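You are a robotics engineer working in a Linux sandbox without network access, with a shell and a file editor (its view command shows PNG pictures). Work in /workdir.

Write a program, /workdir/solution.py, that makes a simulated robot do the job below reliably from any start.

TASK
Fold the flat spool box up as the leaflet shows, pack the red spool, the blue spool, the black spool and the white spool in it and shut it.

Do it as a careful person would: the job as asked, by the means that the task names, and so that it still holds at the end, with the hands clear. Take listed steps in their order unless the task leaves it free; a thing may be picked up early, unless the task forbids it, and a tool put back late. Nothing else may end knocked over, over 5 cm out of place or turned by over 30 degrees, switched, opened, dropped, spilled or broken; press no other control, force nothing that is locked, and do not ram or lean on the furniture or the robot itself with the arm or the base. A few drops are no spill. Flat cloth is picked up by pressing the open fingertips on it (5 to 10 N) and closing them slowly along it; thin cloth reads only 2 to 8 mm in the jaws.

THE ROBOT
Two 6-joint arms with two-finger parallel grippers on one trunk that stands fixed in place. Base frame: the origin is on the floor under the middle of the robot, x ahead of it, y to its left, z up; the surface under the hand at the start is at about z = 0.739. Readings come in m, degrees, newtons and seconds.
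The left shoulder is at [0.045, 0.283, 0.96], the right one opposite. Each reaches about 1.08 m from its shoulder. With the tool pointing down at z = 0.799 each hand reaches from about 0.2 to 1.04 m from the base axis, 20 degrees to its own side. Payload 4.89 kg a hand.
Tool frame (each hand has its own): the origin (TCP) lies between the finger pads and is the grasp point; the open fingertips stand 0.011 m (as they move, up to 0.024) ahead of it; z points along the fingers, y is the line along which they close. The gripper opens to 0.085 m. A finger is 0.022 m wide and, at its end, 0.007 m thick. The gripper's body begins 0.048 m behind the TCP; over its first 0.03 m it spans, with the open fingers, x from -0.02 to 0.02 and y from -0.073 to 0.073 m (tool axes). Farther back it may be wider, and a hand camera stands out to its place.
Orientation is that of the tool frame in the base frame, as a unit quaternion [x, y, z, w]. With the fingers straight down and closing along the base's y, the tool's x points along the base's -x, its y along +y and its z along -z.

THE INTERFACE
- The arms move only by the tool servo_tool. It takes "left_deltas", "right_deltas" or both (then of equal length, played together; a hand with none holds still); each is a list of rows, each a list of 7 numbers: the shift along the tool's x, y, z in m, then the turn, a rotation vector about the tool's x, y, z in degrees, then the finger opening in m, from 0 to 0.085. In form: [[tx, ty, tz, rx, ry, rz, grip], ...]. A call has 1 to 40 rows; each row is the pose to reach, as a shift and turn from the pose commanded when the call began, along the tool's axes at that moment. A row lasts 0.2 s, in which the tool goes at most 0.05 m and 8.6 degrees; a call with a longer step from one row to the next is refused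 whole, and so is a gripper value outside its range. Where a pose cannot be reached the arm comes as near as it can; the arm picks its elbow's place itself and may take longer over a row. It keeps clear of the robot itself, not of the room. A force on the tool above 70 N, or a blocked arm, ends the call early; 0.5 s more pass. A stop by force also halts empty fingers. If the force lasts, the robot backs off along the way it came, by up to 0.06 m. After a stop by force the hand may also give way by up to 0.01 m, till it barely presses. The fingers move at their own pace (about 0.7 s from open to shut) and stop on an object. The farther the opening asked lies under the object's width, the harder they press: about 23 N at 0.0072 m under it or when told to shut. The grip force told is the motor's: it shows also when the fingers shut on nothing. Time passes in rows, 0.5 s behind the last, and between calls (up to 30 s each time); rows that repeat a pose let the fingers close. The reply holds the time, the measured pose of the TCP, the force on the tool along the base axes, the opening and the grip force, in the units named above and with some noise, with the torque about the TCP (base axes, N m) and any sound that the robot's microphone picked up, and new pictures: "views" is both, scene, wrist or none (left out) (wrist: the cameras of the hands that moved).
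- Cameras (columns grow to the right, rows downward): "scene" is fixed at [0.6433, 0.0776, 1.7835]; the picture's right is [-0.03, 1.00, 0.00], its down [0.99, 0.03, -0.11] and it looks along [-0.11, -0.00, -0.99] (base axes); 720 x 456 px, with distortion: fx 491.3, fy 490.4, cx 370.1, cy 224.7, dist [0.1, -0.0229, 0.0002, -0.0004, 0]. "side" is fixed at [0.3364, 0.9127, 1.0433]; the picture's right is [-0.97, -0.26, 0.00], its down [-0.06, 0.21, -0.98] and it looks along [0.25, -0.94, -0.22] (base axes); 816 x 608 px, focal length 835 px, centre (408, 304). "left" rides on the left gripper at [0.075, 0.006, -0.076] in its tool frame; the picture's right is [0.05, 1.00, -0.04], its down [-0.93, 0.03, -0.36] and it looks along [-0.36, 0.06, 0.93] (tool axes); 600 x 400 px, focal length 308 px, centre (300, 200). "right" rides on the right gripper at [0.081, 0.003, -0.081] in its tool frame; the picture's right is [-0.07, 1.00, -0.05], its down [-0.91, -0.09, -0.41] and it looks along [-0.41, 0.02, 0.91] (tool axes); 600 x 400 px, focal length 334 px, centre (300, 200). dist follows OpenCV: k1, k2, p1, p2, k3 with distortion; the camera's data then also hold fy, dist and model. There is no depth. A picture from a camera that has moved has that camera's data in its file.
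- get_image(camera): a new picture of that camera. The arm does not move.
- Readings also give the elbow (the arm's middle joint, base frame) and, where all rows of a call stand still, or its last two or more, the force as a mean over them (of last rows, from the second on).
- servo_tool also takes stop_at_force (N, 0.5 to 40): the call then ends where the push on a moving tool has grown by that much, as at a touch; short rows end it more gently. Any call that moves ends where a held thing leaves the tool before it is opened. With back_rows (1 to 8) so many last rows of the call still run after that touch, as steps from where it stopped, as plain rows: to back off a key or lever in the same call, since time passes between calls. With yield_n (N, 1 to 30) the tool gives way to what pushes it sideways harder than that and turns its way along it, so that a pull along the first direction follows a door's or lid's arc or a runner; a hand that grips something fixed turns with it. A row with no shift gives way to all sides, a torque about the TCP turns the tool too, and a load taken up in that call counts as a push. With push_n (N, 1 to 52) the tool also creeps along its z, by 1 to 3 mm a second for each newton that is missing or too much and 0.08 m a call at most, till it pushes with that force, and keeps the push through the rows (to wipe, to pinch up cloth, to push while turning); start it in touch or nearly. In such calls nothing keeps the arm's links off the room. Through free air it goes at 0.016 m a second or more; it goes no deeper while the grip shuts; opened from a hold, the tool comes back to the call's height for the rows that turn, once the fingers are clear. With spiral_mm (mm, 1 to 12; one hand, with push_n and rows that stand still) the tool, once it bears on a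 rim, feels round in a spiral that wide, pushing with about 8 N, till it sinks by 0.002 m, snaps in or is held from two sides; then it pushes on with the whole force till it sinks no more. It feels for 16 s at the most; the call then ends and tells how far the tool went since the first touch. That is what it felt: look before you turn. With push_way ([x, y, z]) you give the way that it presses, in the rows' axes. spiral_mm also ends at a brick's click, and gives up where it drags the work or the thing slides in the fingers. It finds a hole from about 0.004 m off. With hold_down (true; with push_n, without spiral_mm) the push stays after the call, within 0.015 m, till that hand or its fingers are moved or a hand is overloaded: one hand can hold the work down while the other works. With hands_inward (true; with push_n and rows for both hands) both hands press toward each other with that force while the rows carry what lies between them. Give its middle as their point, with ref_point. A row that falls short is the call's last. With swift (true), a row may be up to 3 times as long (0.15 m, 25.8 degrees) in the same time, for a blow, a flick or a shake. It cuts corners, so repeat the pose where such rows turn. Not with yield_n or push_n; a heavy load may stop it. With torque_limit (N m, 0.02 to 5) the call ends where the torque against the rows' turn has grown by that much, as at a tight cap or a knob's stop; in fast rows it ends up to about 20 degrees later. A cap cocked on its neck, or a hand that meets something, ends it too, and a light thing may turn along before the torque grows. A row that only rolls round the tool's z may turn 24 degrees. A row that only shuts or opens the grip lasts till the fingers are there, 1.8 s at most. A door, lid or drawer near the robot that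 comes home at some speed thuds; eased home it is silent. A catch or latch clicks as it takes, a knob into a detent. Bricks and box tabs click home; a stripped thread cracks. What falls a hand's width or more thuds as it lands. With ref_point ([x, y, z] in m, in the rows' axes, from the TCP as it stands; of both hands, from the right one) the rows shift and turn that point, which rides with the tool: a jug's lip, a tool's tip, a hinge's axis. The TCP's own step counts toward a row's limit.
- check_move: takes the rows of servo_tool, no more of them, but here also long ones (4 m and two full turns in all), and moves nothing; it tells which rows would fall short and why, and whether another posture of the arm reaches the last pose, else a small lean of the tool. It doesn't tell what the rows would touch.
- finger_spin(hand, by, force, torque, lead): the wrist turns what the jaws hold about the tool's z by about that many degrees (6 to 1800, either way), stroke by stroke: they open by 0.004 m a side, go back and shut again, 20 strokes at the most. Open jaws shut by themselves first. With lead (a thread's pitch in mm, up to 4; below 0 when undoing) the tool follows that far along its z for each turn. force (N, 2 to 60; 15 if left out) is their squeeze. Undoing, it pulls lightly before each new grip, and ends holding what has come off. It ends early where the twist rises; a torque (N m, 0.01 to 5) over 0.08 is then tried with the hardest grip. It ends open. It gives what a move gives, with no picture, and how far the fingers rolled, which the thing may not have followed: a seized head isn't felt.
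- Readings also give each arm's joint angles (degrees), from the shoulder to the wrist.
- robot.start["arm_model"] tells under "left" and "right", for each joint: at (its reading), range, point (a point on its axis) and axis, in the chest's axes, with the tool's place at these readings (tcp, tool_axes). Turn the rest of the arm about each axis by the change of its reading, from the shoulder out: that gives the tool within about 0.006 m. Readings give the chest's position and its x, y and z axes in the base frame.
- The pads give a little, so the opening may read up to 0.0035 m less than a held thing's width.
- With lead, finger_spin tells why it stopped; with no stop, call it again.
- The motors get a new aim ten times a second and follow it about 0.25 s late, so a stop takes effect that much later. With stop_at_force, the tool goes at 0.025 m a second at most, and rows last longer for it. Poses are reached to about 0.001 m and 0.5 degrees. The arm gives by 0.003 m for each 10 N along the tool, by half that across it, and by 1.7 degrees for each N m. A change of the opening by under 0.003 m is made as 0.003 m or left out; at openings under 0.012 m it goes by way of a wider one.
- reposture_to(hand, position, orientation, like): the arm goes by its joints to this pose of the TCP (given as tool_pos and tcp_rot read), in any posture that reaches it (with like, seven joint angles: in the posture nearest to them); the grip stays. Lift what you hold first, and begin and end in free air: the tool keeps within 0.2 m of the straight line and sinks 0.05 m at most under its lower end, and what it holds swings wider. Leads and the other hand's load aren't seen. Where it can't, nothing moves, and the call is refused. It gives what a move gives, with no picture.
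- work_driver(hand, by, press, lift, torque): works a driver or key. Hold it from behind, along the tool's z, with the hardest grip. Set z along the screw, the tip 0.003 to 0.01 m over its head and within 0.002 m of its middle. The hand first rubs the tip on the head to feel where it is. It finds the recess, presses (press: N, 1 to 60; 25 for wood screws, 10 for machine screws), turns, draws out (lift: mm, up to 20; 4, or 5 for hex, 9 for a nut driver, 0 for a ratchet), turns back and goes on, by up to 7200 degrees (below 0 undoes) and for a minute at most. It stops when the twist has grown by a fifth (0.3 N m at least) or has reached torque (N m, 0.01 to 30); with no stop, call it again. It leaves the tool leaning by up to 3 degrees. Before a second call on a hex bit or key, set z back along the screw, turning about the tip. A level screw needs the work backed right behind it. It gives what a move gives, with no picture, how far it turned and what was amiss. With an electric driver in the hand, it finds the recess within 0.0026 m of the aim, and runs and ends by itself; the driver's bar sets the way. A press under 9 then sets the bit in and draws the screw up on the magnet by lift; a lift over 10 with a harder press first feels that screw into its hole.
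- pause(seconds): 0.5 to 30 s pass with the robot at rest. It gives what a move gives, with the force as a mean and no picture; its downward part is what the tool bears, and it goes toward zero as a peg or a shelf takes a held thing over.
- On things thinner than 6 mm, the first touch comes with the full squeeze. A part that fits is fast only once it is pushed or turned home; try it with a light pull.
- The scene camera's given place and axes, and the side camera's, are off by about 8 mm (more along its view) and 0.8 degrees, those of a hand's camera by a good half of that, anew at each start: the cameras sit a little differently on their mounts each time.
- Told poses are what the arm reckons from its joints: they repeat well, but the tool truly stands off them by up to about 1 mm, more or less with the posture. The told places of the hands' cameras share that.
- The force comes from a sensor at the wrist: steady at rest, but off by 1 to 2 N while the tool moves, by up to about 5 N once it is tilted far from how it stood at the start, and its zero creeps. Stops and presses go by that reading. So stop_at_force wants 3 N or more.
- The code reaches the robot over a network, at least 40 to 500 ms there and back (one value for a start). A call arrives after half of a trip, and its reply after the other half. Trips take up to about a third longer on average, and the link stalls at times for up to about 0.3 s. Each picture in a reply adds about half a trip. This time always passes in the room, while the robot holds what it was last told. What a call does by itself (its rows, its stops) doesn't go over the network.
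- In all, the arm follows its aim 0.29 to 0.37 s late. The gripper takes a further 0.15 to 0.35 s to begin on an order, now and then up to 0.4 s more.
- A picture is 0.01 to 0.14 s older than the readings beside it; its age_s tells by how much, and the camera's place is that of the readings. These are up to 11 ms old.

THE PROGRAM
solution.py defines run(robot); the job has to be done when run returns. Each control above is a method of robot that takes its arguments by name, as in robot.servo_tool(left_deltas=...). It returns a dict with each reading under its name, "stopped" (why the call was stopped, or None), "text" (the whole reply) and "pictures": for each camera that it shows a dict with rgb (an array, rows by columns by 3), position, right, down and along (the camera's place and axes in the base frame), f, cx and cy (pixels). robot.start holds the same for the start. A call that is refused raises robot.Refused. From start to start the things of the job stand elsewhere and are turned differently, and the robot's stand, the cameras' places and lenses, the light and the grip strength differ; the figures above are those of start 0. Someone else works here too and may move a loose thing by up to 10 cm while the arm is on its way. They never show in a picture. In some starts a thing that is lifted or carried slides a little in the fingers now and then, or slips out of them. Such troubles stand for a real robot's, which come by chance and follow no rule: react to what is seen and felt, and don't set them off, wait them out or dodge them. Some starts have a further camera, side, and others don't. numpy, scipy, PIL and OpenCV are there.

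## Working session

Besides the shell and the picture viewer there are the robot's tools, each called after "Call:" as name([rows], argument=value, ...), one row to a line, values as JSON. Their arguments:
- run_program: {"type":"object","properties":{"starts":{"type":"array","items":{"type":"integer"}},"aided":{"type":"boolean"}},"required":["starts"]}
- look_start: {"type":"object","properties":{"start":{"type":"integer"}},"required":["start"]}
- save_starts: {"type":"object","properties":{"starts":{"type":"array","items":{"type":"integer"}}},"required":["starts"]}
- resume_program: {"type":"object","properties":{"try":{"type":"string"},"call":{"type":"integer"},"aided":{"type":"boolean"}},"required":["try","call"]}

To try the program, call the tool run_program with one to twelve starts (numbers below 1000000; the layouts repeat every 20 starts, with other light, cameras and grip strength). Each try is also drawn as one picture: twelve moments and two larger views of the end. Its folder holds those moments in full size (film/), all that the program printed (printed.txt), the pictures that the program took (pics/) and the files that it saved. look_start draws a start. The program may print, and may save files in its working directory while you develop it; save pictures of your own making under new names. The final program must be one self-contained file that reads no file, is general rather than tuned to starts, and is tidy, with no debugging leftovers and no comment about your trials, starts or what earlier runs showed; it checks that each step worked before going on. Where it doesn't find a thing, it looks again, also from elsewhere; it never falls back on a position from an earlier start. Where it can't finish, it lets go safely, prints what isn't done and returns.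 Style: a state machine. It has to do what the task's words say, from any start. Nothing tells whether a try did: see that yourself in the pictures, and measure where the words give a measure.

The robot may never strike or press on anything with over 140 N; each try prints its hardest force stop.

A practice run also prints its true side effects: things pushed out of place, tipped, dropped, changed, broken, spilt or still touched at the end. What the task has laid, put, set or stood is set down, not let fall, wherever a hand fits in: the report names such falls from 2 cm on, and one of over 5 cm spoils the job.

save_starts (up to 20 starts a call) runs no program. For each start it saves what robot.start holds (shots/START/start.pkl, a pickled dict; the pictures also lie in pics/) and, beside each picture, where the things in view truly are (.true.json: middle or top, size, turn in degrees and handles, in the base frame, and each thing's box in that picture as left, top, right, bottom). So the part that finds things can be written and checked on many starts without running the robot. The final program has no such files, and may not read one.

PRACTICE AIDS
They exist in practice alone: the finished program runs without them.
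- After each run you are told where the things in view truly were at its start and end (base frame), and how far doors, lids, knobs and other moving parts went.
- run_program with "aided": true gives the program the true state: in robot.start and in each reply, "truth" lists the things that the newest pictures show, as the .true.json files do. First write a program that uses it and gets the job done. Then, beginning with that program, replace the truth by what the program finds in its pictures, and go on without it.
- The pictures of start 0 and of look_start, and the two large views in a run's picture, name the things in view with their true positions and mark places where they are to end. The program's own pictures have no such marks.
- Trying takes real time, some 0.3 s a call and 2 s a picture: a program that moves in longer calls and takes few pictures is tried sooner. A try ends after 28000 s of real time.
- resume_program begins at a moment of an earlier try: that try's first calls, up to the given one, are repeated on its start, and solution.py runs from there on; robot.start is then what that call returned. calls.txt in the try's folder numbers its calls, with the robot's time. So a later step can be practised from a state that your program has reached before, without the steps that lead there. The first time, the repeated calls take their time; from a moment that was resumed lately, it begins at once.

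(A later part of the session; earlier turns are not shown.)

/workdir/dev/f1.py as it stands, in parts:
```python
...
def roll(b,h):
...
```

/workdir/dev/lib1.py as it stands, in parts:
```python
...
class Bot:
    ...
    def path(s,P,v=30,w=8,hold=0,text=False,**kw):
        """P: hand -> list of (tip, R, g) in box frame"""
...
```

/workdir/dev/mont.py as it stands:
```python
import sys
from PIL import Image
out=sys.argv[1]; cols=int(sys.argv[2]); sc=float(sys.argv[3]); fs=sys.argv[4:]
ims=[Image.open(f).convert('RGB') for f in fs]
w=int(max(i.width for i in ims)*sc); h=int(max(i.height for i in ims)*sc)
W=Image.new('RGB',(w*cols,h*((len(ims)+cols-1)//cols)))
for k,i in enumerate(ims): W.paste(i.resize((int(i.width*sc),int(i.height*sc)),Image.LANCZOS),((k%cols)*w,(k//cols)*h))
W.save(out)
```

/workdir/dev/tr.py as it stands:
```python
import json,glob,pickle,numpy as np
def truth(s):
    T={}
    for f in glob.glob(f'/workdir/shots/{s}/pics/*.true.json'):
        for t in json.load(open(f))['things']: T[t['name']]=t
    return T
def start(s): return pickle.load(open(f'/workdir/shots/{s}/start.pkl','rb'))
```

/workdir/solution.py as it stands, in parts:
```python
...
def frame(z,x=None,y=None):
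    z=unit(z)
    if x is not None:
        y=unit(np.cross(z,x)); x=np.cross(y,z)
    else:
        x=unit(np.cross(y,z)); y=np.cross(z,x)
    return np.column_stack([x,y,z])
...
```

View /workdir/dev/m1.png

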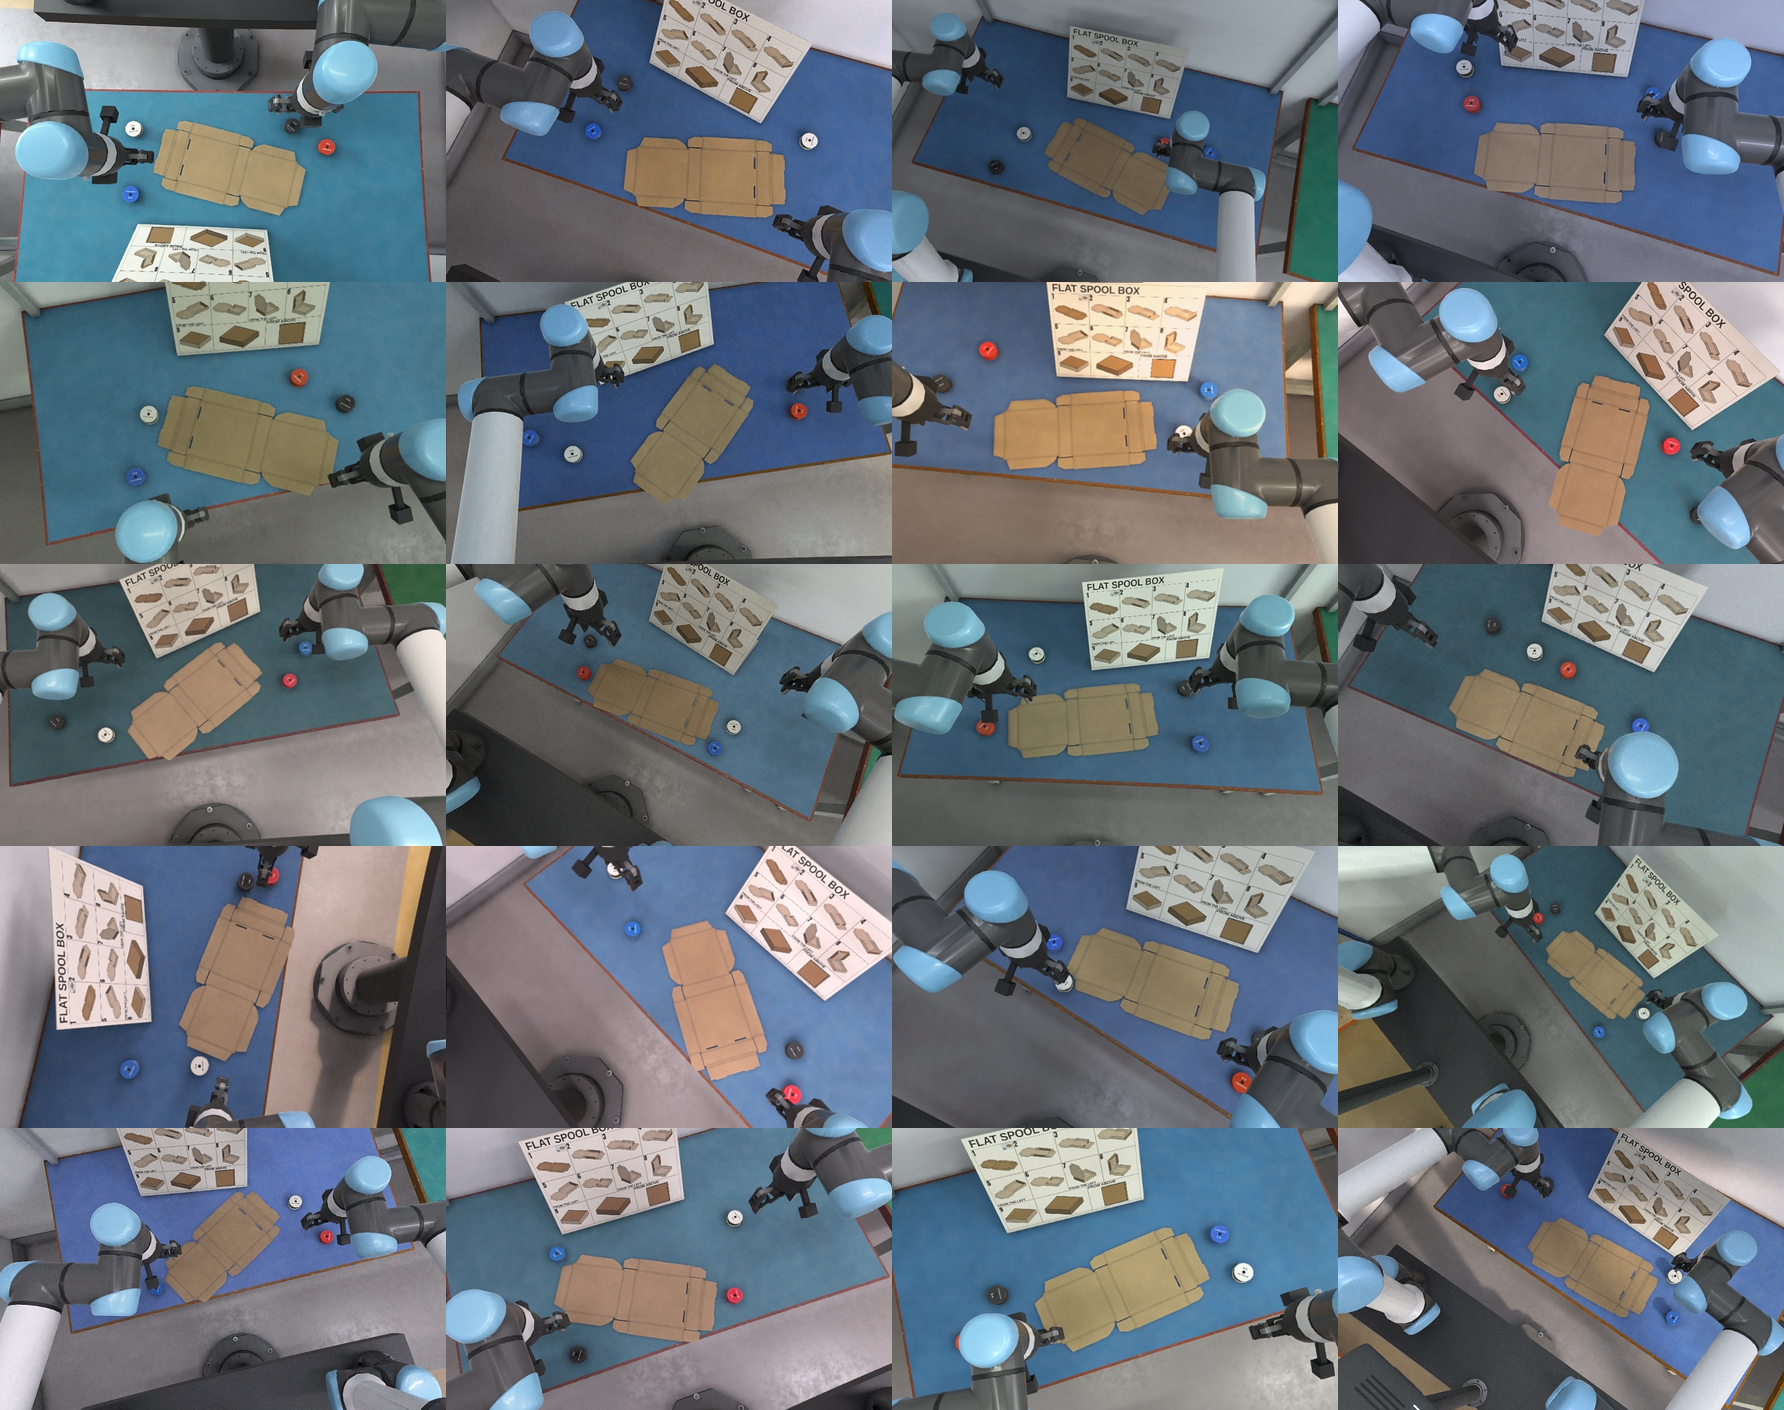

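```bash
cd /workdir
cat dev/stats2.py | head -30; ls runs/*/pics/*left.png runs/*/pics/*right.png | grep -v 000_ | sed 's/runs.//; s/_start/s/; s/.pics//; s/.png//' | tr '\n' ' '; cat runs/025_start10/pics/$(ls runs/025_start10/pics | grep left.json | tail -1); ls runs/025_start10/pics | tail -5
python3 - <<'E'
import sys; sys.path.insert(0,'dev')
from tr import *
for s in range(20):
    T=truth(s); T2=truth(s+20); T={**T2,**T}
    n=[k for k in T if 'spool' not in k]
    b=T['flat spool box']
    print(s,b['centre'][:2],b['yaw'],[(k[:7],T[k].get('centre'),T[k].get('yaw')) for k in n])
E
```

```text
import json,glob,numpy as np,pickle,sys
for s in map(int,sys.argv[1:]):
    T={}
    for f in glob.glob(f'shots/{s}/pics/*.true.json'):
        for t in json.load(open(f))['things']: T[t['name']]=t
    b=T['flat spool box']
    c=np.array(b['centre']); 
    v=np.array(T['flat spool box lid']['pivot'])-np.array(T['flat spool box inner wall']['pivot']); v/=np.linalg.norm(v)
    R=np.array([[v[1],-v[0],0],v,[0,0,1]])
    print(s,b)
    for n,t in T.items():
        if 'pivot' in t:
            f=lambda p:np.round(R@(np.array(p)-c)*1000,1)
            print('  ',n[15:].ljust(16),f(t['centre']),'piv',f(t['pivot']),'ax',np.round(R@t['axis'],1),[f(h) for h in t.get('handles',[])],t['now'],t['shut_open'])
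002s0/002_right 002s0/003_right 002s0/005_right 002s0/006_right 002s0/007_right 002s0/009_right 002s0/010_right 002s0/011_right 002s0/013_right 002s0/014_right 002s0/015_right 002s0/017_right 002s0/018_right 002s0/019_right 003s0/024_right 004s0/051_right 005s0/051_right 006s0/045_right 008s0/059_right 009s0/050_right 009s10/050_right 010s10/034_right 010s10/087_right 011s10/090_right 013s10/091_right 014s10/091_right 015s10/043_right 015s10/044_right 015s10/045_right 015s10/046_right 015s10/047_right 015s10/048_right 016s10/096_right 019s10/126_left 021s10/127_left 022s10/155_left 022s10/170_left 022s10/185_left 022s10/199_left 023s10/156_left 023s10/175_left 023s10/194_left 025s10/156_left 025s10/165_left 025s10/174_left 025s10/254_left {"position": [0.5193, 0.0174, 1.0568], "right": [-0.1064, 0.994, -0.0239], "down": [0.8573, 0.1039, 0.5043], "along": [0.5037, 0.0331, -0.8632], "f": 370.2, "cx": 300.0, "cy": 200.0, "age_s": 0.029}239_side.png
254_left.json
254_left.png
255_side.json
255_side.png
0 [0.633, 0.008] -13.0 []
1 [0.712, -0.035] 22.0 []
2 [0.637, 0.029] 168.0 []
3 [0.53, 0.004] 15.0 [('leaflet', [0.897, 0.17, 0.868], -77.0)]
4 [0.733, 0.007] 148.0 []
5 [0.621, 0.051] 52.0 [('leaflet', [0.896, 0.233, 0.875], -71.0)]
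6 [0.648, 0.012] 11.0 []
7 [0.677, -0.178] 112.0 [('leaflet', [0.984, -0.21, 0.865], -103.0)]
8 [0.665, -0.031] 36.0 []
9 [0.565, -0.079] 9.0 []
10 [0.605, -0.076] 4.0 []
11 [0.61, 0.093] 6.0 []
12 [0.635, 0.108] -9.0 []
13 [0.67, -0.162] -25.0 []
14 [0.742, -0.183] 5.0 []
15 [0.71, -0.219] 6.0 []
16 [0.649, -0.092] 32.0 []
17 [0.59, 0.014] -31.0 []
18 [0.753, -0.084] 9.0 []
19 [0.522, -0.145] 5.0 [('leaflet', [0.826, -0.121, 0.882], -93.0)]
```

```bash
cd /workdir && python3 dev/mont.py dev/m1.png 3 0.9 runs/002_start0/pics/002_right.png runs/002_start0/pics/006_right.png runs/014_start10/pics/091_right.png runs/016_start10/pics/096_right.png runs/019_start10/pics/126_left.png runs/021_start10/pics/127_left.png runs/025_start10/pics/156_left.png runs/025_start10/pics/174_left.png runs/025_start10/pics/254_left.png; python3 - <<'E'
import sys; sys.path.insert(0,'dev')
from tr import *
A=[]
for s in range(40):
    S=start(s)
    from scipy.spatial.transform import Rotation as Rot
    for h in('left','right'):
        p=S['pictures'][h]; R=Rot.from_quat(S[h+'_tcp_rot']).as_matrix()
        A.append([*(R.T@(np.array(p['position'])-S[h+'_tool_pos'])*1000),*(R.T@p['along']),*(R.T@p['right']),p['f'],*p['rgb'].shape[:2],'dist' in p,*np.abs(S[h+'_tool_pos']),R[2,2],R[0,0]])
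np.set_printoptions(precision=2,suppress=True,linewidth=200)
A=np.array(A,float); print(A.min(0)); print(A.mean(0)); print(A.max(0))
print(p['position'],p['right'],S['left_tool_pos'],S['left_tcp_rot'])
print(sorted({(start(s)['pictures']['scene']['rgb'].shape) for s in range(40)}))
E
```

```text
[ 74.1   -6.54 -83.66  -0.51  -0.07   0.86  -0.1    0.99  -0.1  294.7  400.   600.     0.     0.48   0.08   0.98  -1.    -1.  ]
[ 80.73   0.64 -80.26  -0.43   0.     0.9    0.     1.    -0.   335.74 400.   600.     0.     0.59   0.26   1.03  -1.    -1.  ]
[ 87.3    6.7  -76.7   -0.35   0.07   0.94   0.11   1.     0.1  374.1  400.   600.     0.     0.71   0.5    1.09  -1.    -1.  ]
[ 0.58 -0.32  1.11] [ 0.03  1.   -0.05] [0.5508, 0.1029, 1.0647] [0.002, 1.0, -0.001, -0.001]
[(456, 720, 3)]
```

View /workdir/dev/m1.png

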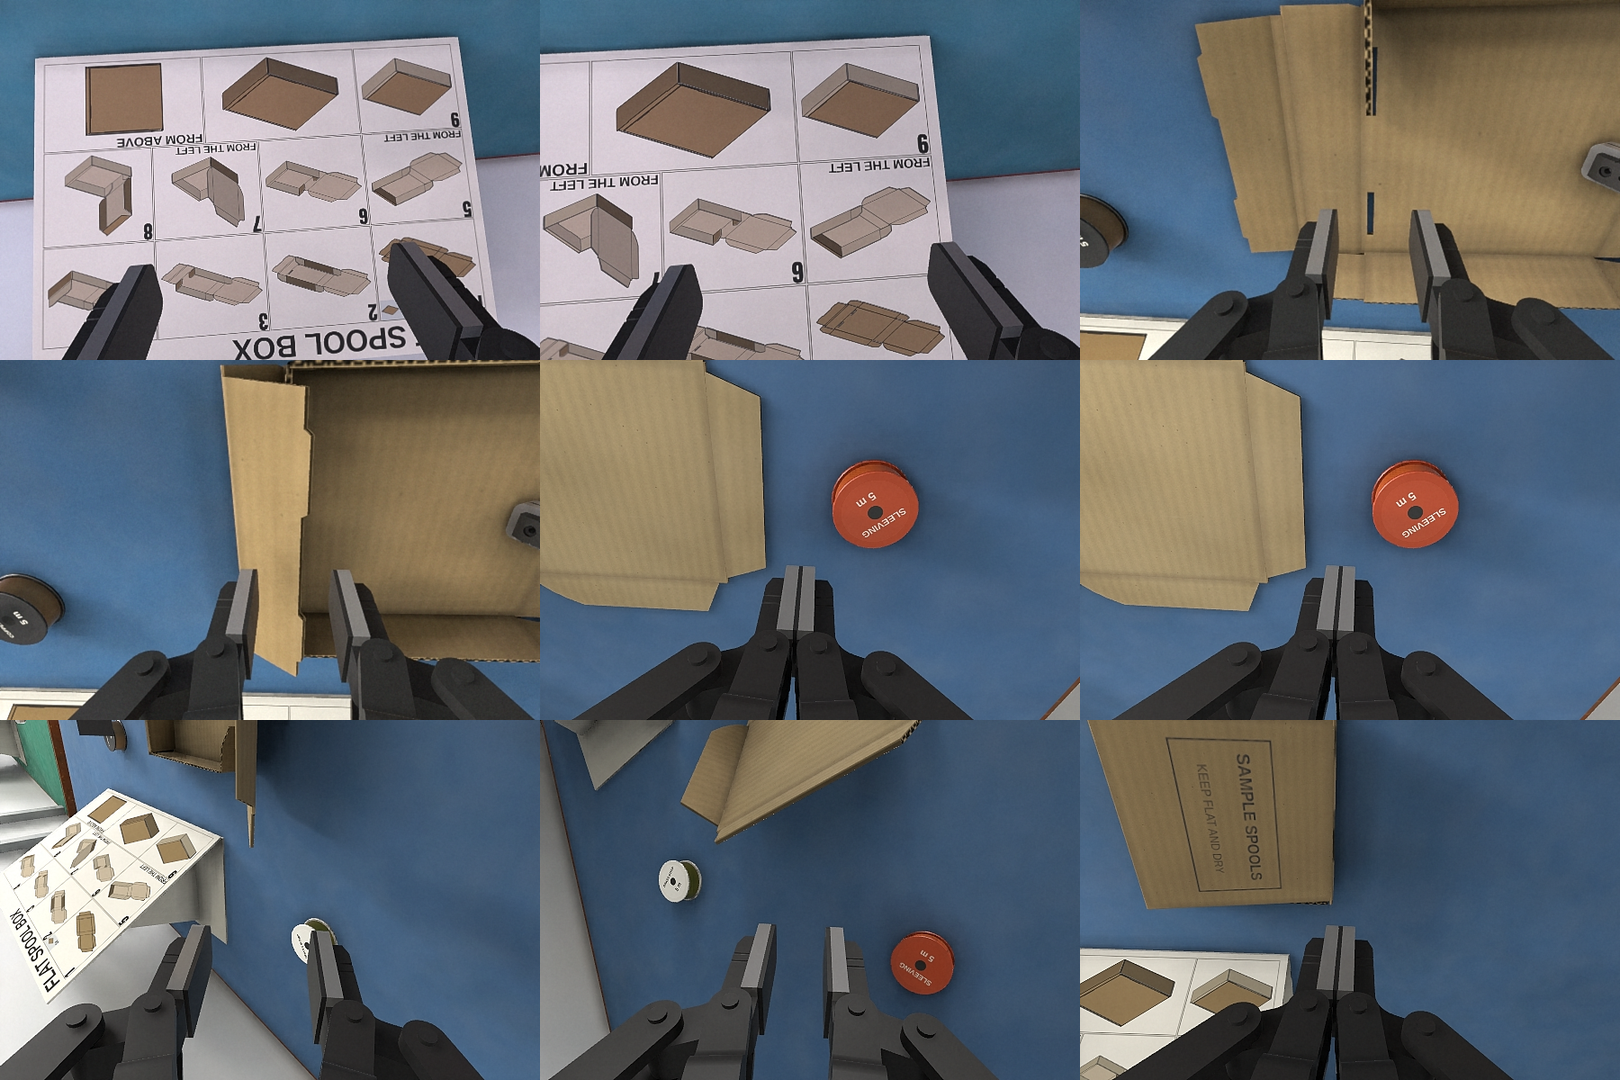

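```bash
mkdir -p /workdir/src && cd /workdir && cat > src/p0_head.py <<'E'
"""Fold the flat spool box up, pack the four spools in it and shut it.

Lengths are in mm, angles in degrees and forces in newtons.  The box frame lies on the table
under the middle of the box's floor, with Y toward the lid, Z up and X toward the side wall that
is away from the robot while the box is folded.  It is left-handed where the lid points to the
robot's right, so that one set of motions serves both ways round.
"""
import itertools

import cv2
import numpy as np
from scipy import ndimage
from scipy.spatial import cKDTree
from scipy.spatial.transform import Rotation

EX, EY, EZ = np.eye(3)
HANDS = ("left", "right")
SPOOLS = ("red", "blue", "black", "white")
FAR, NEAR = 1, -1


class Trouble(Exception):
    """A step did not work out."""


def sin(angle):
    return np.sin(np.radians(angle))


def cos(angle):
    return np.cos(np.radians(angle))


def vec(*parts):
    return np.hstack(parts).astype(float)


def norm(vectors):
    return np.linalg.norm(vectors, axis=-1)


def unit(vectors):
    vectors = np.asarray(vectors, float)
    return vectors / (norm(vectors)[..., None] + 1e-12)


def wrap(angle, period=360):
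    return (angle + period / 2) % period - period / 2


def turn(axis, angle):
    return cv2.Rodrigues(np.radians(angle) * np.asarray(axis, float))[0]


def aim(along, camera=-EX):
    """Tool axes for fingers that point `along`, with the hand's camera on the side `camera`."""
    z = unit(along)
    y = unit(np.cross(z, camera))
    return np.column_stack([np.cross(y, z), y, z])


E
cat > src/p1_model.py <<'E'
# ------------------------------------------------------------------------------------------------
# The box: its cut, to a scale that is measured at each start
# ------------------------------------------------------------------------------------------------

CARD = 3.0
SIDE_X, SIDE_EDGE_X, WING_X = 81.7, 121.0, 77.0
EAR_Y, WALL_Y, RIM_Y, INNER_Y, INNER_EDGE_Y = 83.25, 86.65, 125.6, 132.2, 169.5
FLAP_Y, FLAP_EDGE_Y = 288.7, 320.0


def cut():
    """The panels, parents first: fold, parent fold, point of the crease, way out, convex outline."""
    def band(y0, x0, y1, x1):
        return [(-x0, y0), (x0, y0), (x1, y1), (-x1, y1)]

    panels = [
        ("floor", None, 0 * EY, EY, band(-WALL_Y, SIDE_X, WALL_Y, SIDE_X)),
        ("front", "floor", -WALL_Y * EY, -EY, band(-WALL_Y, 84, -RIM_Y, 84)),
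        ("rim", "front", -RIM_Y * EY, -EY, band(-RIM_Y, 80, -INNER_Y, 80)),
        ("inner", "rim", -INNER_Y * EY, -EY, band(-INNER_Y, 80, -INNER_EDGE_Y, 78)),
        ("back", "floor", WALL_Y * EY, EY, band(WALL_Y, 83, RIM_Y, 83)),
        ("lid", "back", RIM_Y * EY, EY, band(RIM_Y, WING_X, FLAP_Y, WING_X)),
        ("flap", "lid", FLAP_Y * EY, EY, band(FLAP_Y, 73, FLAP_EDGE_Y, 61)),
    ]
    for s in (FAR, NEAR):
        side = [(SIDE_X, -EAR_Y), (SIDE_EDGE_X, -EAR_Y), (SIDE_EDGE_X, EAR_Y), (SIDE_X, EAR_Y)]
        tab = [(28, -INNER_EDGE_Y), (63, -INNER_EDGE_Y), (61, -172.5), (30, -172.5)]
        wing = [(WING_X, 132), (100, 150), (109, 167), (109, 272), (WING_X, 282)]
        panels += [
            (("side", s), "floor", s * SIDE_X * EX, s * EX, np.multiply(side, (s, 1))),
            (("tab", s), "inner", -INNER_EDGE_Y * EY, -EY, np.multiply(tab, (s, 1))),
            (("wing", s), "lid", s * WING_X * EX, s * EX, np.multiply(wing, (s, 1))),
        ]
        for name, t, end in (("front ear", -1, 131.4), ("back ear", 1, 128.5)):
            ear = [(85.5, EAR_Y), (119, EAR_Y), (119, 110), (109, end), (85.5, end)]
            panels.append(((name, s), ("side", s), t * EAR_Y * EY, t * EY, np.multiply(ear, (s, t))))
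    return panels


PANELS = [(name, parent, crease + EZ * CARD / 2, np.cross(out, EZ),
           np.array([(x, y, z) for z in (0, CARD) for x, y in outline]))
          for name, parent, crease, out, outline in cut()]
PANEL_OF_CORNER = np.repeat(np.arange(len(PANELS)), [len(panel[-1]) for panel in PANELS])


class Frame:
    """A frame on the table; `side` is -1 where it is left-handed."""

    def __init__(self, x=0.0, y=0.0, z=0.0, yaw=0.0, side=1, scale=1.0):
        self.origin = vec(x, y, z)
        self.axes = turn(EZ, yaw) * (side, 1, 1)
        self.side = side
        self.scale = scale

    def to_base(self, points):
        return self.origin + self.scale * np.asarray(points, float) @ self.axes.T

    def from_base(self, points):
        return (points - self.origin) @ self.axes / self.scale


def box_frame(belief):
    return Frame(*(belief[key] for key in ("x", "y", "z", "yaw", "side", "scale")))


def box_corners(belief):
    """The corners of all panels in the base frame, folded as `belief` tells."""
    placed = {None: (np.eye(3), np.zeros(3))}
    corners = []
    for name, parent, crease, axis, points in PANELS:
        rotation, shift = placed[parent]
        if belief[name]:
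            fold = turn(axis, belief[name])
            rotation, shift = rotation @ fold, shift + rotation @ (crease - fold @ crease)
        placed[name] = rotation, shift
        corners.append(points @ rotation.T + shift)
    return box_frame(belief).to_base(np.vstack(corners))


def mount_keys(camera):
    """A camera's errors: shift and turn along its own axes, and how far the card's edge blooms."""
    return [(camera, i) for i in range(7)]


def first_belief(table_z):
    """All that is estimated from pictures: the box's pose, size and folds, and the cameras' errors."""
    belief = {"x": 0.0, "y": 0.0, "z": table_z, "yaw": 0.0, "side": 1, "scale": 1.0}
    belief.update({panel[0]: 0.0 for panel in PANELS})
    belief.update({key: 0.0 for camera in HANDS + ("scene",) for key in mount_keys(camera)})
    return belief


E
cat > src/p2_vision.py <<'E'
# ------------------------------------------------------------------------------------------------
# Seeing
# ------------------------------------------------------------------------------------------------

def sample(image, pixels, outside=0):
    pixels = np.asarray(pixels, np.float32)
    grid = pixels.reshape(-1, pixels.shape[-2], 2)
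    found = cv2.remap(image.astype(np.float32), grid, None, cv2.INTER_LINEAR, borderValue=(outside,) * 3)
    return found.reshape(pixels.shape[:-1] + image.shape[2:])


def tint_of(rgb):
    """Colour without brightness."""
    return (rgb + 2) / (rgb.sum(-1, keepdims=True) + 6)


def commonest(tints, radius=0.03):
    tints = tints[::max(1, len(tints) // 800)]
    alike = norm(tints[:, None] - tints) < radius
    return np.median(tints[alike[alike.sum(1).argmax()]], axis=0)


class View:
    """A picture with its camera.  `palette` holds the tints of table and card in this camera."""

    def __init__(self, camera, picture):
        self.camera = camera
        self.rgb = np.asarray(picture["rgb"], np.float32)
        self.smooth = cv2.GaussianBlur(self.rgb, (0, 0), 1.0)
        self.tint = tint_of(self.smooth)
        self.place = 1000 * np.asarray(picture["position"], float)
        u, _, v = np.linalg.svd(np.column_stack([picture[key] for key in ("right", "down", "along")]))
        self.axes = u @ v
        self.focal = picture["f"]
        self.lens = np.array([[self.focal, 0, picture["cx"] - 0.5],
                              [0, picture.get("fy") or self.focal, picture["cy"] - 0.5], [0, 0, 1]])
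        self.distortion = np.asarray(picture.get("dist", np.zeros(5)), float)
        self.palette = self.is_table = self.is_card = self.edge = self.edge_normal = None

    def pose(self, belief):
        error = np.array([belief[key] for key in mount_keys(self.camera)])
        return self.place + self.axes @ error[:3], self.axes @ turn(error[3:6], 1.0)

    def ideal(self, belief, points):
        """Base points in pixels from the picture's centre, as a lens without distortion shows them."""
        place, axes = self.pose(belief)
        local = (points - place) @ axes
        return self.focal * local[..., :2] / np.maximum(local[..., 2:], 5.0)

    def pixels(self, belief, points):
        x, y = np.moveaxis(np.clip(self.ideal(belief, points) / self.focal, -1.3, 1.3), -1, 0)
        k1, k2, p1, p2, k3 = self.distortion[:5]
        rr = x * x + y * y
        radial = 1 + rr * (k1 + rr * (k2 + rr * k3))
        bent = np.stack([x * radial + 2 * p1 * x * y + p2 * (rr + 2 * x * x),
                         y * radial + 2 * p2 * x * y + p1 * (rr + 2 * y * y)], -1)
        return bent * self.lens.diagonal()[:2] + self.lens[:2, 2]

    def sort_pixels(self, palette):
        """Tell table from card, and find the points where the one borders on the other."""
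        self.palette = table, card = palette
        gap = norm(card - table)
        share = ((self.tint - table) @ (card - table) / gap ** 2).astype(np.float32)
        astray = norm(self.tint - table - share[..., None] * (card - table))
        lit = self.smooth.sum(-1) > 45
        self.is_table = lit & (np.abs(share) < 0.3) & (astray < 0.05)
        self.is_card = lit & (astray < 0.04) & (np.abs((share - 1) * gap - 0.03) < 0.075)
        contours = cv2.findContours((share > 0.5).astype(np.uint8), cv2.RETR_LIST, cv2.CHAIN_APPROX_NONE)[0]
        points = np.vstack([np.zeros((1, 2))] + [c[::2, 0] for c in contours if len(c) > 40])
        soft = cv2.GaussianBlur(share, (0, 0), 1.2)
        normals = -unit(np.column_stack([sample(cv2.Sobel(soft, -1, *d), points) for d in ((1, 0), (0, 1))]))
        for _ in range(2):
            inner, here, outer = (sample(share, points + step * normals) for step in (-0.7, 0, 0.7))
            points = points + normals * np.clip(1.4 * (here - 0.5) / np.maximum(inner - outer, 0.01), -1, 1)[:, None]
        good = ((sample(self.is_card, points - 3 * normals) + sample(self.is_card, points - 6 * normals) > 0.9)
                & (sample(self.is_table, points + 3 * normals) > 0.5) & (inner - outer > 0.12))
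        self.edge = self.focal * cv2.undistortPoints(points[:, None], self.lens, self.distortion)[good, 0]
        self.edge_normal = normals[good]
        return self


def silhouette(corners):
    """Points along the outline of the projected box, their normals and the corners that they lie between."""
    hulls = []
    for panel in range(len(PANELS)):
        own = np.flatnonzero(PANEL_OF_CORNER == panel)
        hulls.append(own[cv2.convexHull(corners[own].astype(np.float32), returnPoints=False)[:, 0]])
    first, second = np.hstack(hulls), np.hstack([np.roll(hull, -1) for hull in hulls])
    run = corners[second] - corners[first]
    normals = unit(run[:, ::-1] * (1, -1))
    counts = np.clip(norm(run) / 3, 1, 150).astype(int)
    edge = np.repeat(np.arange(len(run)), counts)
    points = corners[first[edge]] + run[edge] * np.hstack([(np.arange(n) + 0.5) / n for n in counts])[:, None]
    beyond = (points + 1.5 * normals[edge]) @ normals.T - (corners[first] * normals).sum(1)
    starts = np.cumsum([0] + [len(hull) for hull in hulls[:-1]])
    free = np.maximum.reduceat(beyond, starts, axis=1).min(1) > 0.8
    edge = edge[free]
    return points[free], normals[edge], first[edge], second[edge]


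def fit_box(views, belief, slack, reach=16.0):
    """Fit the entries of `belief` that `slack` names, each within about its slack, to the card's edges.

    Returns the new belief and how many edge points bear it out.
    """
    keys = list(slack)
    spread = np.array([slack[key] for key in keys], float)
    prior = np.array([belief[key] for key in keys], float)
    moved = np.zeros(len(keys))

    def believed(change):
        return {**belief, **dict(zip(keys, prior + spread * change))}

    def match(trial):
        corners, pairs = box_corners(trial), []
        for view in views:
            points, normals, first, second = silhouette(view.ideal(trial, corners))
            weight = 2 * reach + 4
            distance, nearest = cKDTree(np.hstack([points, weight * normals])).query(
                np.hstack([view.edge, weight * view.edge_normal]))
            near = distance < 2 * reach + 2
            pairs.append((view.edge[near], first[nearest[near]], second[nearest[near]]))
        return pairs

    def misfit(trial, pairs):
        corners, errors = box_corners(trial), []
        for view, (edge, first, second) in zip(views, pairs):
            seen = view.ideal(trial, corners)
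            normals = unit((seen[second] - seen[first])[:, ::-1] * (1, -1))
            errors.append(((edge - seen[first]) * normals).sum(1) - trial[view.camera, 6])
        return np.hstack(errors)

    for reach in np.hstack([np.geomspace(reach, 1.0, 8), 1.0, 1.0]):
        pairs = match(believed(moved))
        errors = misfit(believed(moved), pairs)
        slopes = np.column_stack([(misfit(believed(moved + 1e-3 * step), pairs) - errors) / 1e-3
                                  for step in np.eye(len(keys))])
        weights = 1 / (1 + (errors / reach) ** 2) ** 2
        weighed = slopes.T * weights / reach ** 2
        moved -= np.linalg.solve(weighed @ slopes + np.eye(len(keys)), weighed @ errors + moved)
    return believed(moved), weights.sum()


E
cat > dev/core.py <<'E'
import glob
for f in sorted(glob.glob('/workdir/src/p*.py')): exec(compile(open(f).read(),f,'exec'))
np.set_printoptions(precision=2,suppress=True,linewidth=200)
import json,pickle,time,sys
from tr import *
def load(f):
    d=json.load(open(f[:-4]+'.json')); d['rgb']=cv2.imread(f)[...,::-1].copy(); return View(f[:-4].split('_')[-1],d)
def overlay(v,b,k=1):
    im=cv2.resize(v.rgb[...,::-1].astype(np.uint8),None,fx=k,fy=k)
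    def px(p):
        return (cv2.projectPoints(np.column_stack([p/v.focal,np.ones(len(p))]),np.zeros(3),np.zeros(3),v.lens,v.distortion)[0][:,0]+.5)*k
    if v.edge is not None and len(v.edge):
        for p in px(v.edge): cv2.circle(im,tuple(map(int,p)),1,(0,0,255),-1)
    for p in px(np.clip(silhouette(v.ideal(b,box_corners(b)))[0],-700,700)): cv2.circle(im,tuple(map(int,p)),0,(0,255,0),-1)
    return im
def grid(ims,cols,f='/workdir/dev/m0.png',k=1):
    h=max(i.shape[0] for i in ims); w=max(i.shape[1] for i in ims); n=-(-len(ims)//cols)
    M=np.zeros((h*n,w*cols,3),np.uint8)
    for j,i in enumerate(ims): M[j//cols*h:j//cols*h+i.shape[0],j%cols*w:j%cols*w+i.shape[1]]=i
    cv2.imwrite(f,cv2.resize(M,None,fx=k,fy=k,interpolation=cv2.INTER_AREA))
E
cat > dev/t1.py <<'E'
from core import *
P=pickle.load(open('/workdir/runs/002_start0/blank_pics.pkl','rb'))
V=[View('right',p) for p in P]
t=np.vstack([v.tint[:200].reshape(-1,3) for v in V]); q=t[:,0]-t[:,2]
pal=commonest(t[q<-.1]),commonest(t[q>.05]); print(pal)
for v in V: v.sort_pixels(pal); print(len(v.edge),v.place,v.axes[:,2])
b=first_belief(739.3); b.update(x=633,y=8,yaw=-13)
t0=time.time()
sl={'x':10,'y':10,'yaw':3,'z':.3,'scale':.01,**dict(zip(mount_keys('right'),[4,4,6,.5,.5,.5,.5]))}
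b,n=fit_box(V,b,sl); print(time.time()-t0,n,sum(len(v.edge) for v in V),{k:round(float(b[k]),3) for k in sl})
import matplotlib; matplotlib.use('Agg'); import matplotlib.pyplot as plt
E
python3 dev/t1.py 2>&1 | tail -14
```

```text
525 [587.8 -77.1 957. ] [ 0.01  0.01 -1.  ]
433 [639.9 135.2 956.9] [ 0.01  0.02 -1.  ]
524 [599.8  35.  956.9] [ 0.01  0.02 -1.  ]
275 [ 489.9 -134.6  896.2] [ 0.01  0.02 -1.  ]
337 [ 680.  -175.2  896.4] [ 0.01  0.01 -1.  ]
402 [ 560.1 -174.5  886.4] [ 0.01  0.02 -1.  ]
434 [520.2  65.8 897.2] [ 0.01  0.01 -1.  ]
505 [570.4 215.2 897. ] [ 0.01  0.01 -1.  ]
0.3462033271789551 1917.0447567355695 4034 {'x': 631.68, 'y': 12.668, 'yaw': -13.311, 'z': 739.318, 'scale': 1.001, ('right', 0): 0.166, ('right', 1): 0.027, ('right', 2): 6.608, ('right', 3): -0.348, ('right', 4): 0.243, ('right', 5): -0.351, ('right', 6): 0.201}
Traceback (most recent call last):
  File "/workdir/dev/t1.py", line 11, in <module>
    import matplotlib; matplotlib.use('Agg'); import matplotlib.pyplot as plt
    ^^^^^^^^^^^^^^^^^
ModuleNotFoundError: No module named 'matplotlib'
```

```bash
cd /workdir && cat >> dev/core.py <<'E'
def flatplot(V,b,f='/workdir/dev/m0.png',k=3.6):
    im=np.full((int(270*k),int(520*k),3),255,np.uint8); F=box_frame(b)
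    px=lambda p:(int((p[1]+185)*k*16),int((p[0]+135)*k*16))
    for n,_,_,_,P in PANELS: cv2.polylines(im,[np.array([px(p) for p in P[:len(P)//2]])],True,(0,0,0),1,cv2.LINE_AA,4)
    for j,v in enumerate(V):
        c,A=v.pose(b); r=np.column_stack([v.edge/v.focal,np.ones(len(v.edge))])@A.T
        n=v.edge_normal@A[:,:2].T; z=b['z']+3*((n[:,:2]*r[:,:2]).sum(1)>0)
        p=F.from_base(c+r*((z-c[2])/r[:,2])[:,None]); col=tuple(map(int,cv2.cvtColor(np.uint8([[[j*180//len(V),255,220]]]),cv2.COLOR_HSV2BGR)[0,0]))
        for q in p: cv2.circle(im,px(q),16,col,-1,cv2.LINE_AA,4)
    cv2.imwrite(f,im)
E
sed -i '$d' dev/t1.py; echo 'flatplot(V,b)' >> dev/t1.py; python3 dev/t1.py | head -1
```

```text
(array([0.22, 0.35, 0.43], dtype=float32), array([0.39, 0.33, 0.28], dtype=float32))
```

View /workdir/dev/m0.png

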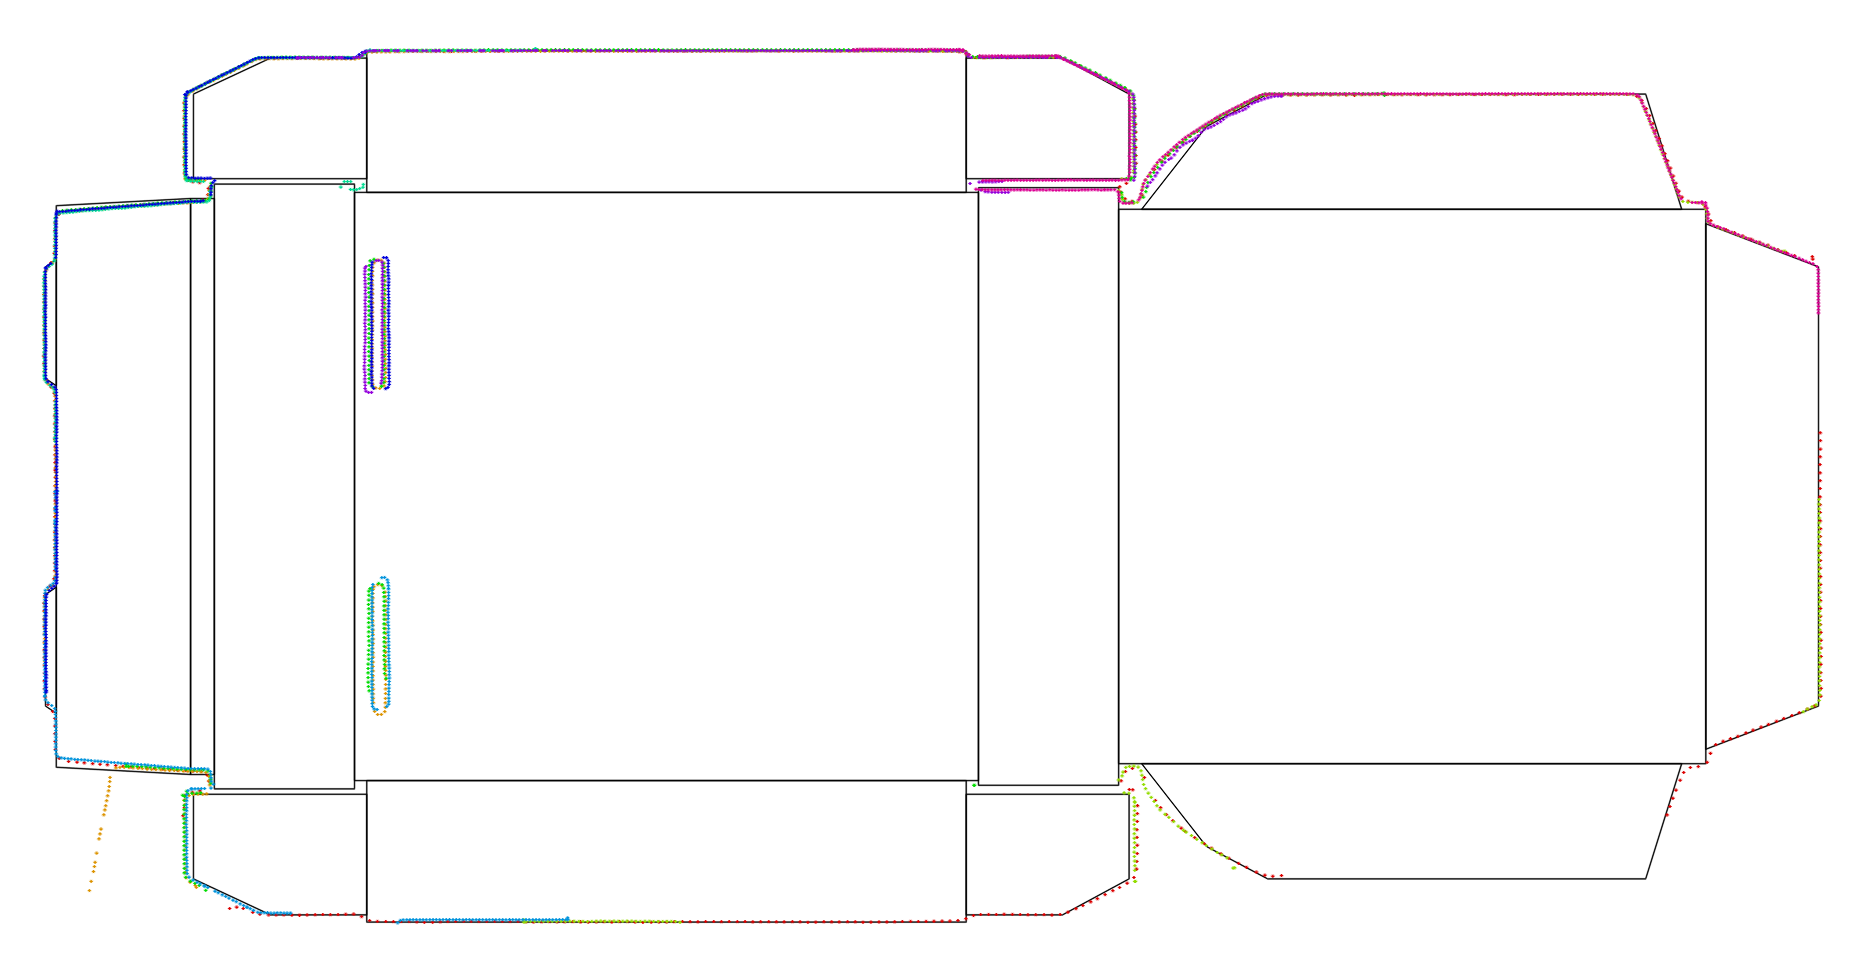

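```bash
cd /workdir && sed -i 's/^import itertools$/import itertools\nfrom collections import namedtuple/' src/p0_head.py && cat > src/p4_arms.py <<'E'
# ------------------------------------------------------------------------------------------------
# Moving
# ------------------------------------------------------------------------------------------------

OPEN = 85.0
FINGER_HALF_WIDTH, FINGER_THICKNESS = 11.0, 7.0
GIVE = vec(0.15, 0.15, 0.3)
MOST_ROWS = 40
PLAIN = Frame()

Pose = namedtuple("Pose", "tip axes gap", defaults=(None, None))
Pose.__doc__ = "Where the point between the fingertips goes; axes and gap stay as they are where left out."


def tip_ahead(gap):
    """How far the fingertips stand ahead of the TCP."""
    return 24 - 57 * (1 - np.sqrt(1 - ((gap / 2 - 6) / 57) ** 2))


def turn_between(start, end):
    return Rotation.from_matrix(start.T @ end).as_rotvec(degrees=True)


class Arms:
    """Moves the hands through poses that are given in `frame`."""

    def __init__(self, robot):
        self.robot = robot
        self.reading = robot.start
        self.frame = PLAIN
        self.sounds = ""
        self.aimed = {hand: self.measured(hand) + (min(OPEN, self.gap(hand)),) for hand in HANDS}

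    def measured(self, hand):
        return (1000 * np.asarray(self.reading[hand + "_tool_pos"], float),
                Rotation.from_quat(self.reading[hand + "_tcp_rot"]).as_matrix())

    def gap(self, hand):
        return 1000 * self.reading[hand + "_opening"]

    def force(self, hand):
        return np.asarray(self.reading[hand + "_ft_force"], float) @ self.frame.axes

    def tip(self, hand):
        """Where the fingertips are."""
        tcp, axes = self.measured(hand)
        return self.frame.from_base(tcp + axes[:, 2] * tip_ahead(self.aimed[hand][2]))

    def goal(self, hand):
        """Where the fingertips would be if nothing were in their way."""
        tcp, axes, gap = self.aimed[hand]
        return self.frame.from_base(tcp + axes[:, 2] * tip_ahead(gap))

    def _rows(self, paths, pace):
        rows = {hand: [self.aimed[hand]] for hand in paths}
        for poses in zip(*paths.values()):
            legs = {}
            for hand, pose in zip(paths, poses):
                tcp, axes, gap = rows[hand][-1]
                gap = gap if pose.gap is None else pose.gap
                end = axes if pose.axes is None else self.frame.axes @ pose.axes * (1, self.frame.side, 1)
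                shift = self.frame.to_base(pose.tip) - end[:, 2] * tip_ahead(gap) - tcp
                legs[hand] = tcp, axes, shift, turn_between(axes, end), gap
            count = 1 + int(max(max(norm(leg[2]) / pace, norm(leg[3]) / 8) for leg in legs.values()))
            for hand, (tcp, axes, shift, swing, gap) in legs.items():
                rows[hand] += [(tcp + part * shift, axes @ turn(swing, part), gap)
                               for part in np.arange(1, count + 1) / count]
        return {hand: rows[hand][1:] for hand in paths}

    def _deltas(self, hand, rows):
        start, axes, _ = self.aimed[hand]
        return [vec((tcp - start) @ axes / 1000, turn_between(axes, end), gap / 1000).tolist()
                for tcp, end, gap in rows]

    def _note(self, reading):
        self.reading = reading
        self.sounds += " ".join(line for line in reading["text"].splitlines() if "heard" in line)

    def move(self, paths, pace=30, rest=0, **options):
        """Go through each hand's poses by `pace` a row, then stand for `rest` rows.  False if stopped."""
        rows = {hand: own + own[-1:] * rest for hand, own in self._rows(paths, pace).items()}
        leader = next(iter(paths))
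        if "push_way" in options:
            options["push_way"] = (self.frame.axes @ options["push_way"] @ self.aimed[leader][1]).tolist()
        for first in range(0, len(rows[leader]), MOST_ROWS):
            batch = {hand: own[first:first + MOST_ROWS] for hand, own in rows.items()}
            self._note(self.robot.servo_tool(**{hand + "_deltas": self._deltas(hand, batch[hand]) for hand in paths},
                                             **options))
            stopped, strayed = bool(self.reading["stopped"]), None
            for hand in paths:
                tcp, axes, gap = batch[hand][-1]
                place, attitude = self.measured(hand)
                unloaded = place - attitude @ (np.dot(self.reading[hand + "_ft_force"], attitude) * GIVE)
                askew = norm(turn_between(attitude, axes)) > 4
                if stopped or "push_n" in options:
                    tcp, axes = unloaded, attitude if askew else axes
                elif askew or norm(unloaded - tcp) > 9:
                    tcp, axes, strayed = unloaded, attitude, hand
                self.aimed[hand] = tcp, axes, gap
            if strayed:
                raise Trouble(f"the {strayed} hand fell short of its aim")
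            if stopped:
                return False
        return True

    def go(self, hand, *poses, **options):
        return self.move({hand: poses}, **options)

    def shift(self, hand, *steps, gap=None, **options):
        """Move by each of the steps, all counted from where the hand is aimed now."""
        return self.go(hand, *(Pose(self.goal(hand) + step, gap=gap) for step in steps), **options)

    def travel(self, paths, pace=40):
        """Move through free air and come to rest."""
        if not self.move(paths, pace, rest=2):
            raise Trouble("a hand was stopped on its way: " + self.reading["stopped"])
        for hand in paths:
            self.aimed[hand] = self.measured(hand) + self.aimed[hand][2:]

    def pause(self, seconds):
        self._note(self.robot.pause(seconds=seconds))

    def view(self, hand):
        return View(hand, self.robot.get_image(camera=hand)["pictures"][hand])


E
cat > dev/g1.py <<'E'
def run(robot):
    import pickle
    A=Arms(robot); A.frame=Frame(z=739); T={}
    def pic(h):
        r=robot.get_image(camera=h)
        for t in r['truth']: T[t['name']]=t
    for y in (450,170):
        A.travel({h:[Pose(vec(600,s*y,330),aim([-.2,0,-1]),OPEN)] for h,s in zip(HANDS,(1,-1))})
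        for h in HANDS: pic(h)
    b=T['flat spool box']; c=vec(b['centre'][:2],0)*1000+turn(EZ,b['yaw'])@vec(0,60,0)
    def cam(h,target,dist,along,side):
        v=View(h,robot.start['pictures'][h]); R=Rotation.from_quat(robot.start[h+'_tcp_rot']).as_matrix()
        off=(v.place-1000*np.array(robot.start[h+'_tool_pos']))@R
        X=aim(along,side)@turn(EY,32)
        return Pose(target-unit(along)*dist-X@off+X[:,2]*tip_ahead(OPEN),X,OPEN)
    park=lambda s:Pose(vec(450,s*500,300),aim(-EZ))
    for h,o,s in (('left','right',1),('right','left',-1)):
        A.travel({o:[park(-s)]})
        for d,al,ro in ((300,[0,0,-1],-85),(250,[.5,0,-1],0),(320,[0,-s*.4,-1],0),(300,[0,0,-1],85)):
            try: A.travel({h:[cam(h,c,d,al,turn(EZ,ro)@-EX)]})
            except Trouble as e: print(e,d,al,ro,A.reading['text'][-300:])
            pic(h)
    A.travel({'right':[park(-1)]}); pic('scene')
    for h,s in zip(HANDS,(1,-1)):
        A.travel({h:[Pose(c+EZ*200,aim(-EZ),0),Pose(c+EZ*25)]}); A.shift(h,-45*EZ,stop_at_force=4); print(h,A.tip(h),A.goal(h),A.force(h)); A.pause(.5); print(A.tip(h),A.force(h))
        T['touch'+h]=A.tip(h)[2]+739-3
        A.travel({h:[Pose(c+EZ*200),park(s)]})
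    pickle.dump(T,open('T.pkl','wb')); print(b,A.reading['t'])
    print('.'*3000)
E
cat src/p*.py dev/g1.py > solution.py
```

```text
(no output)
```

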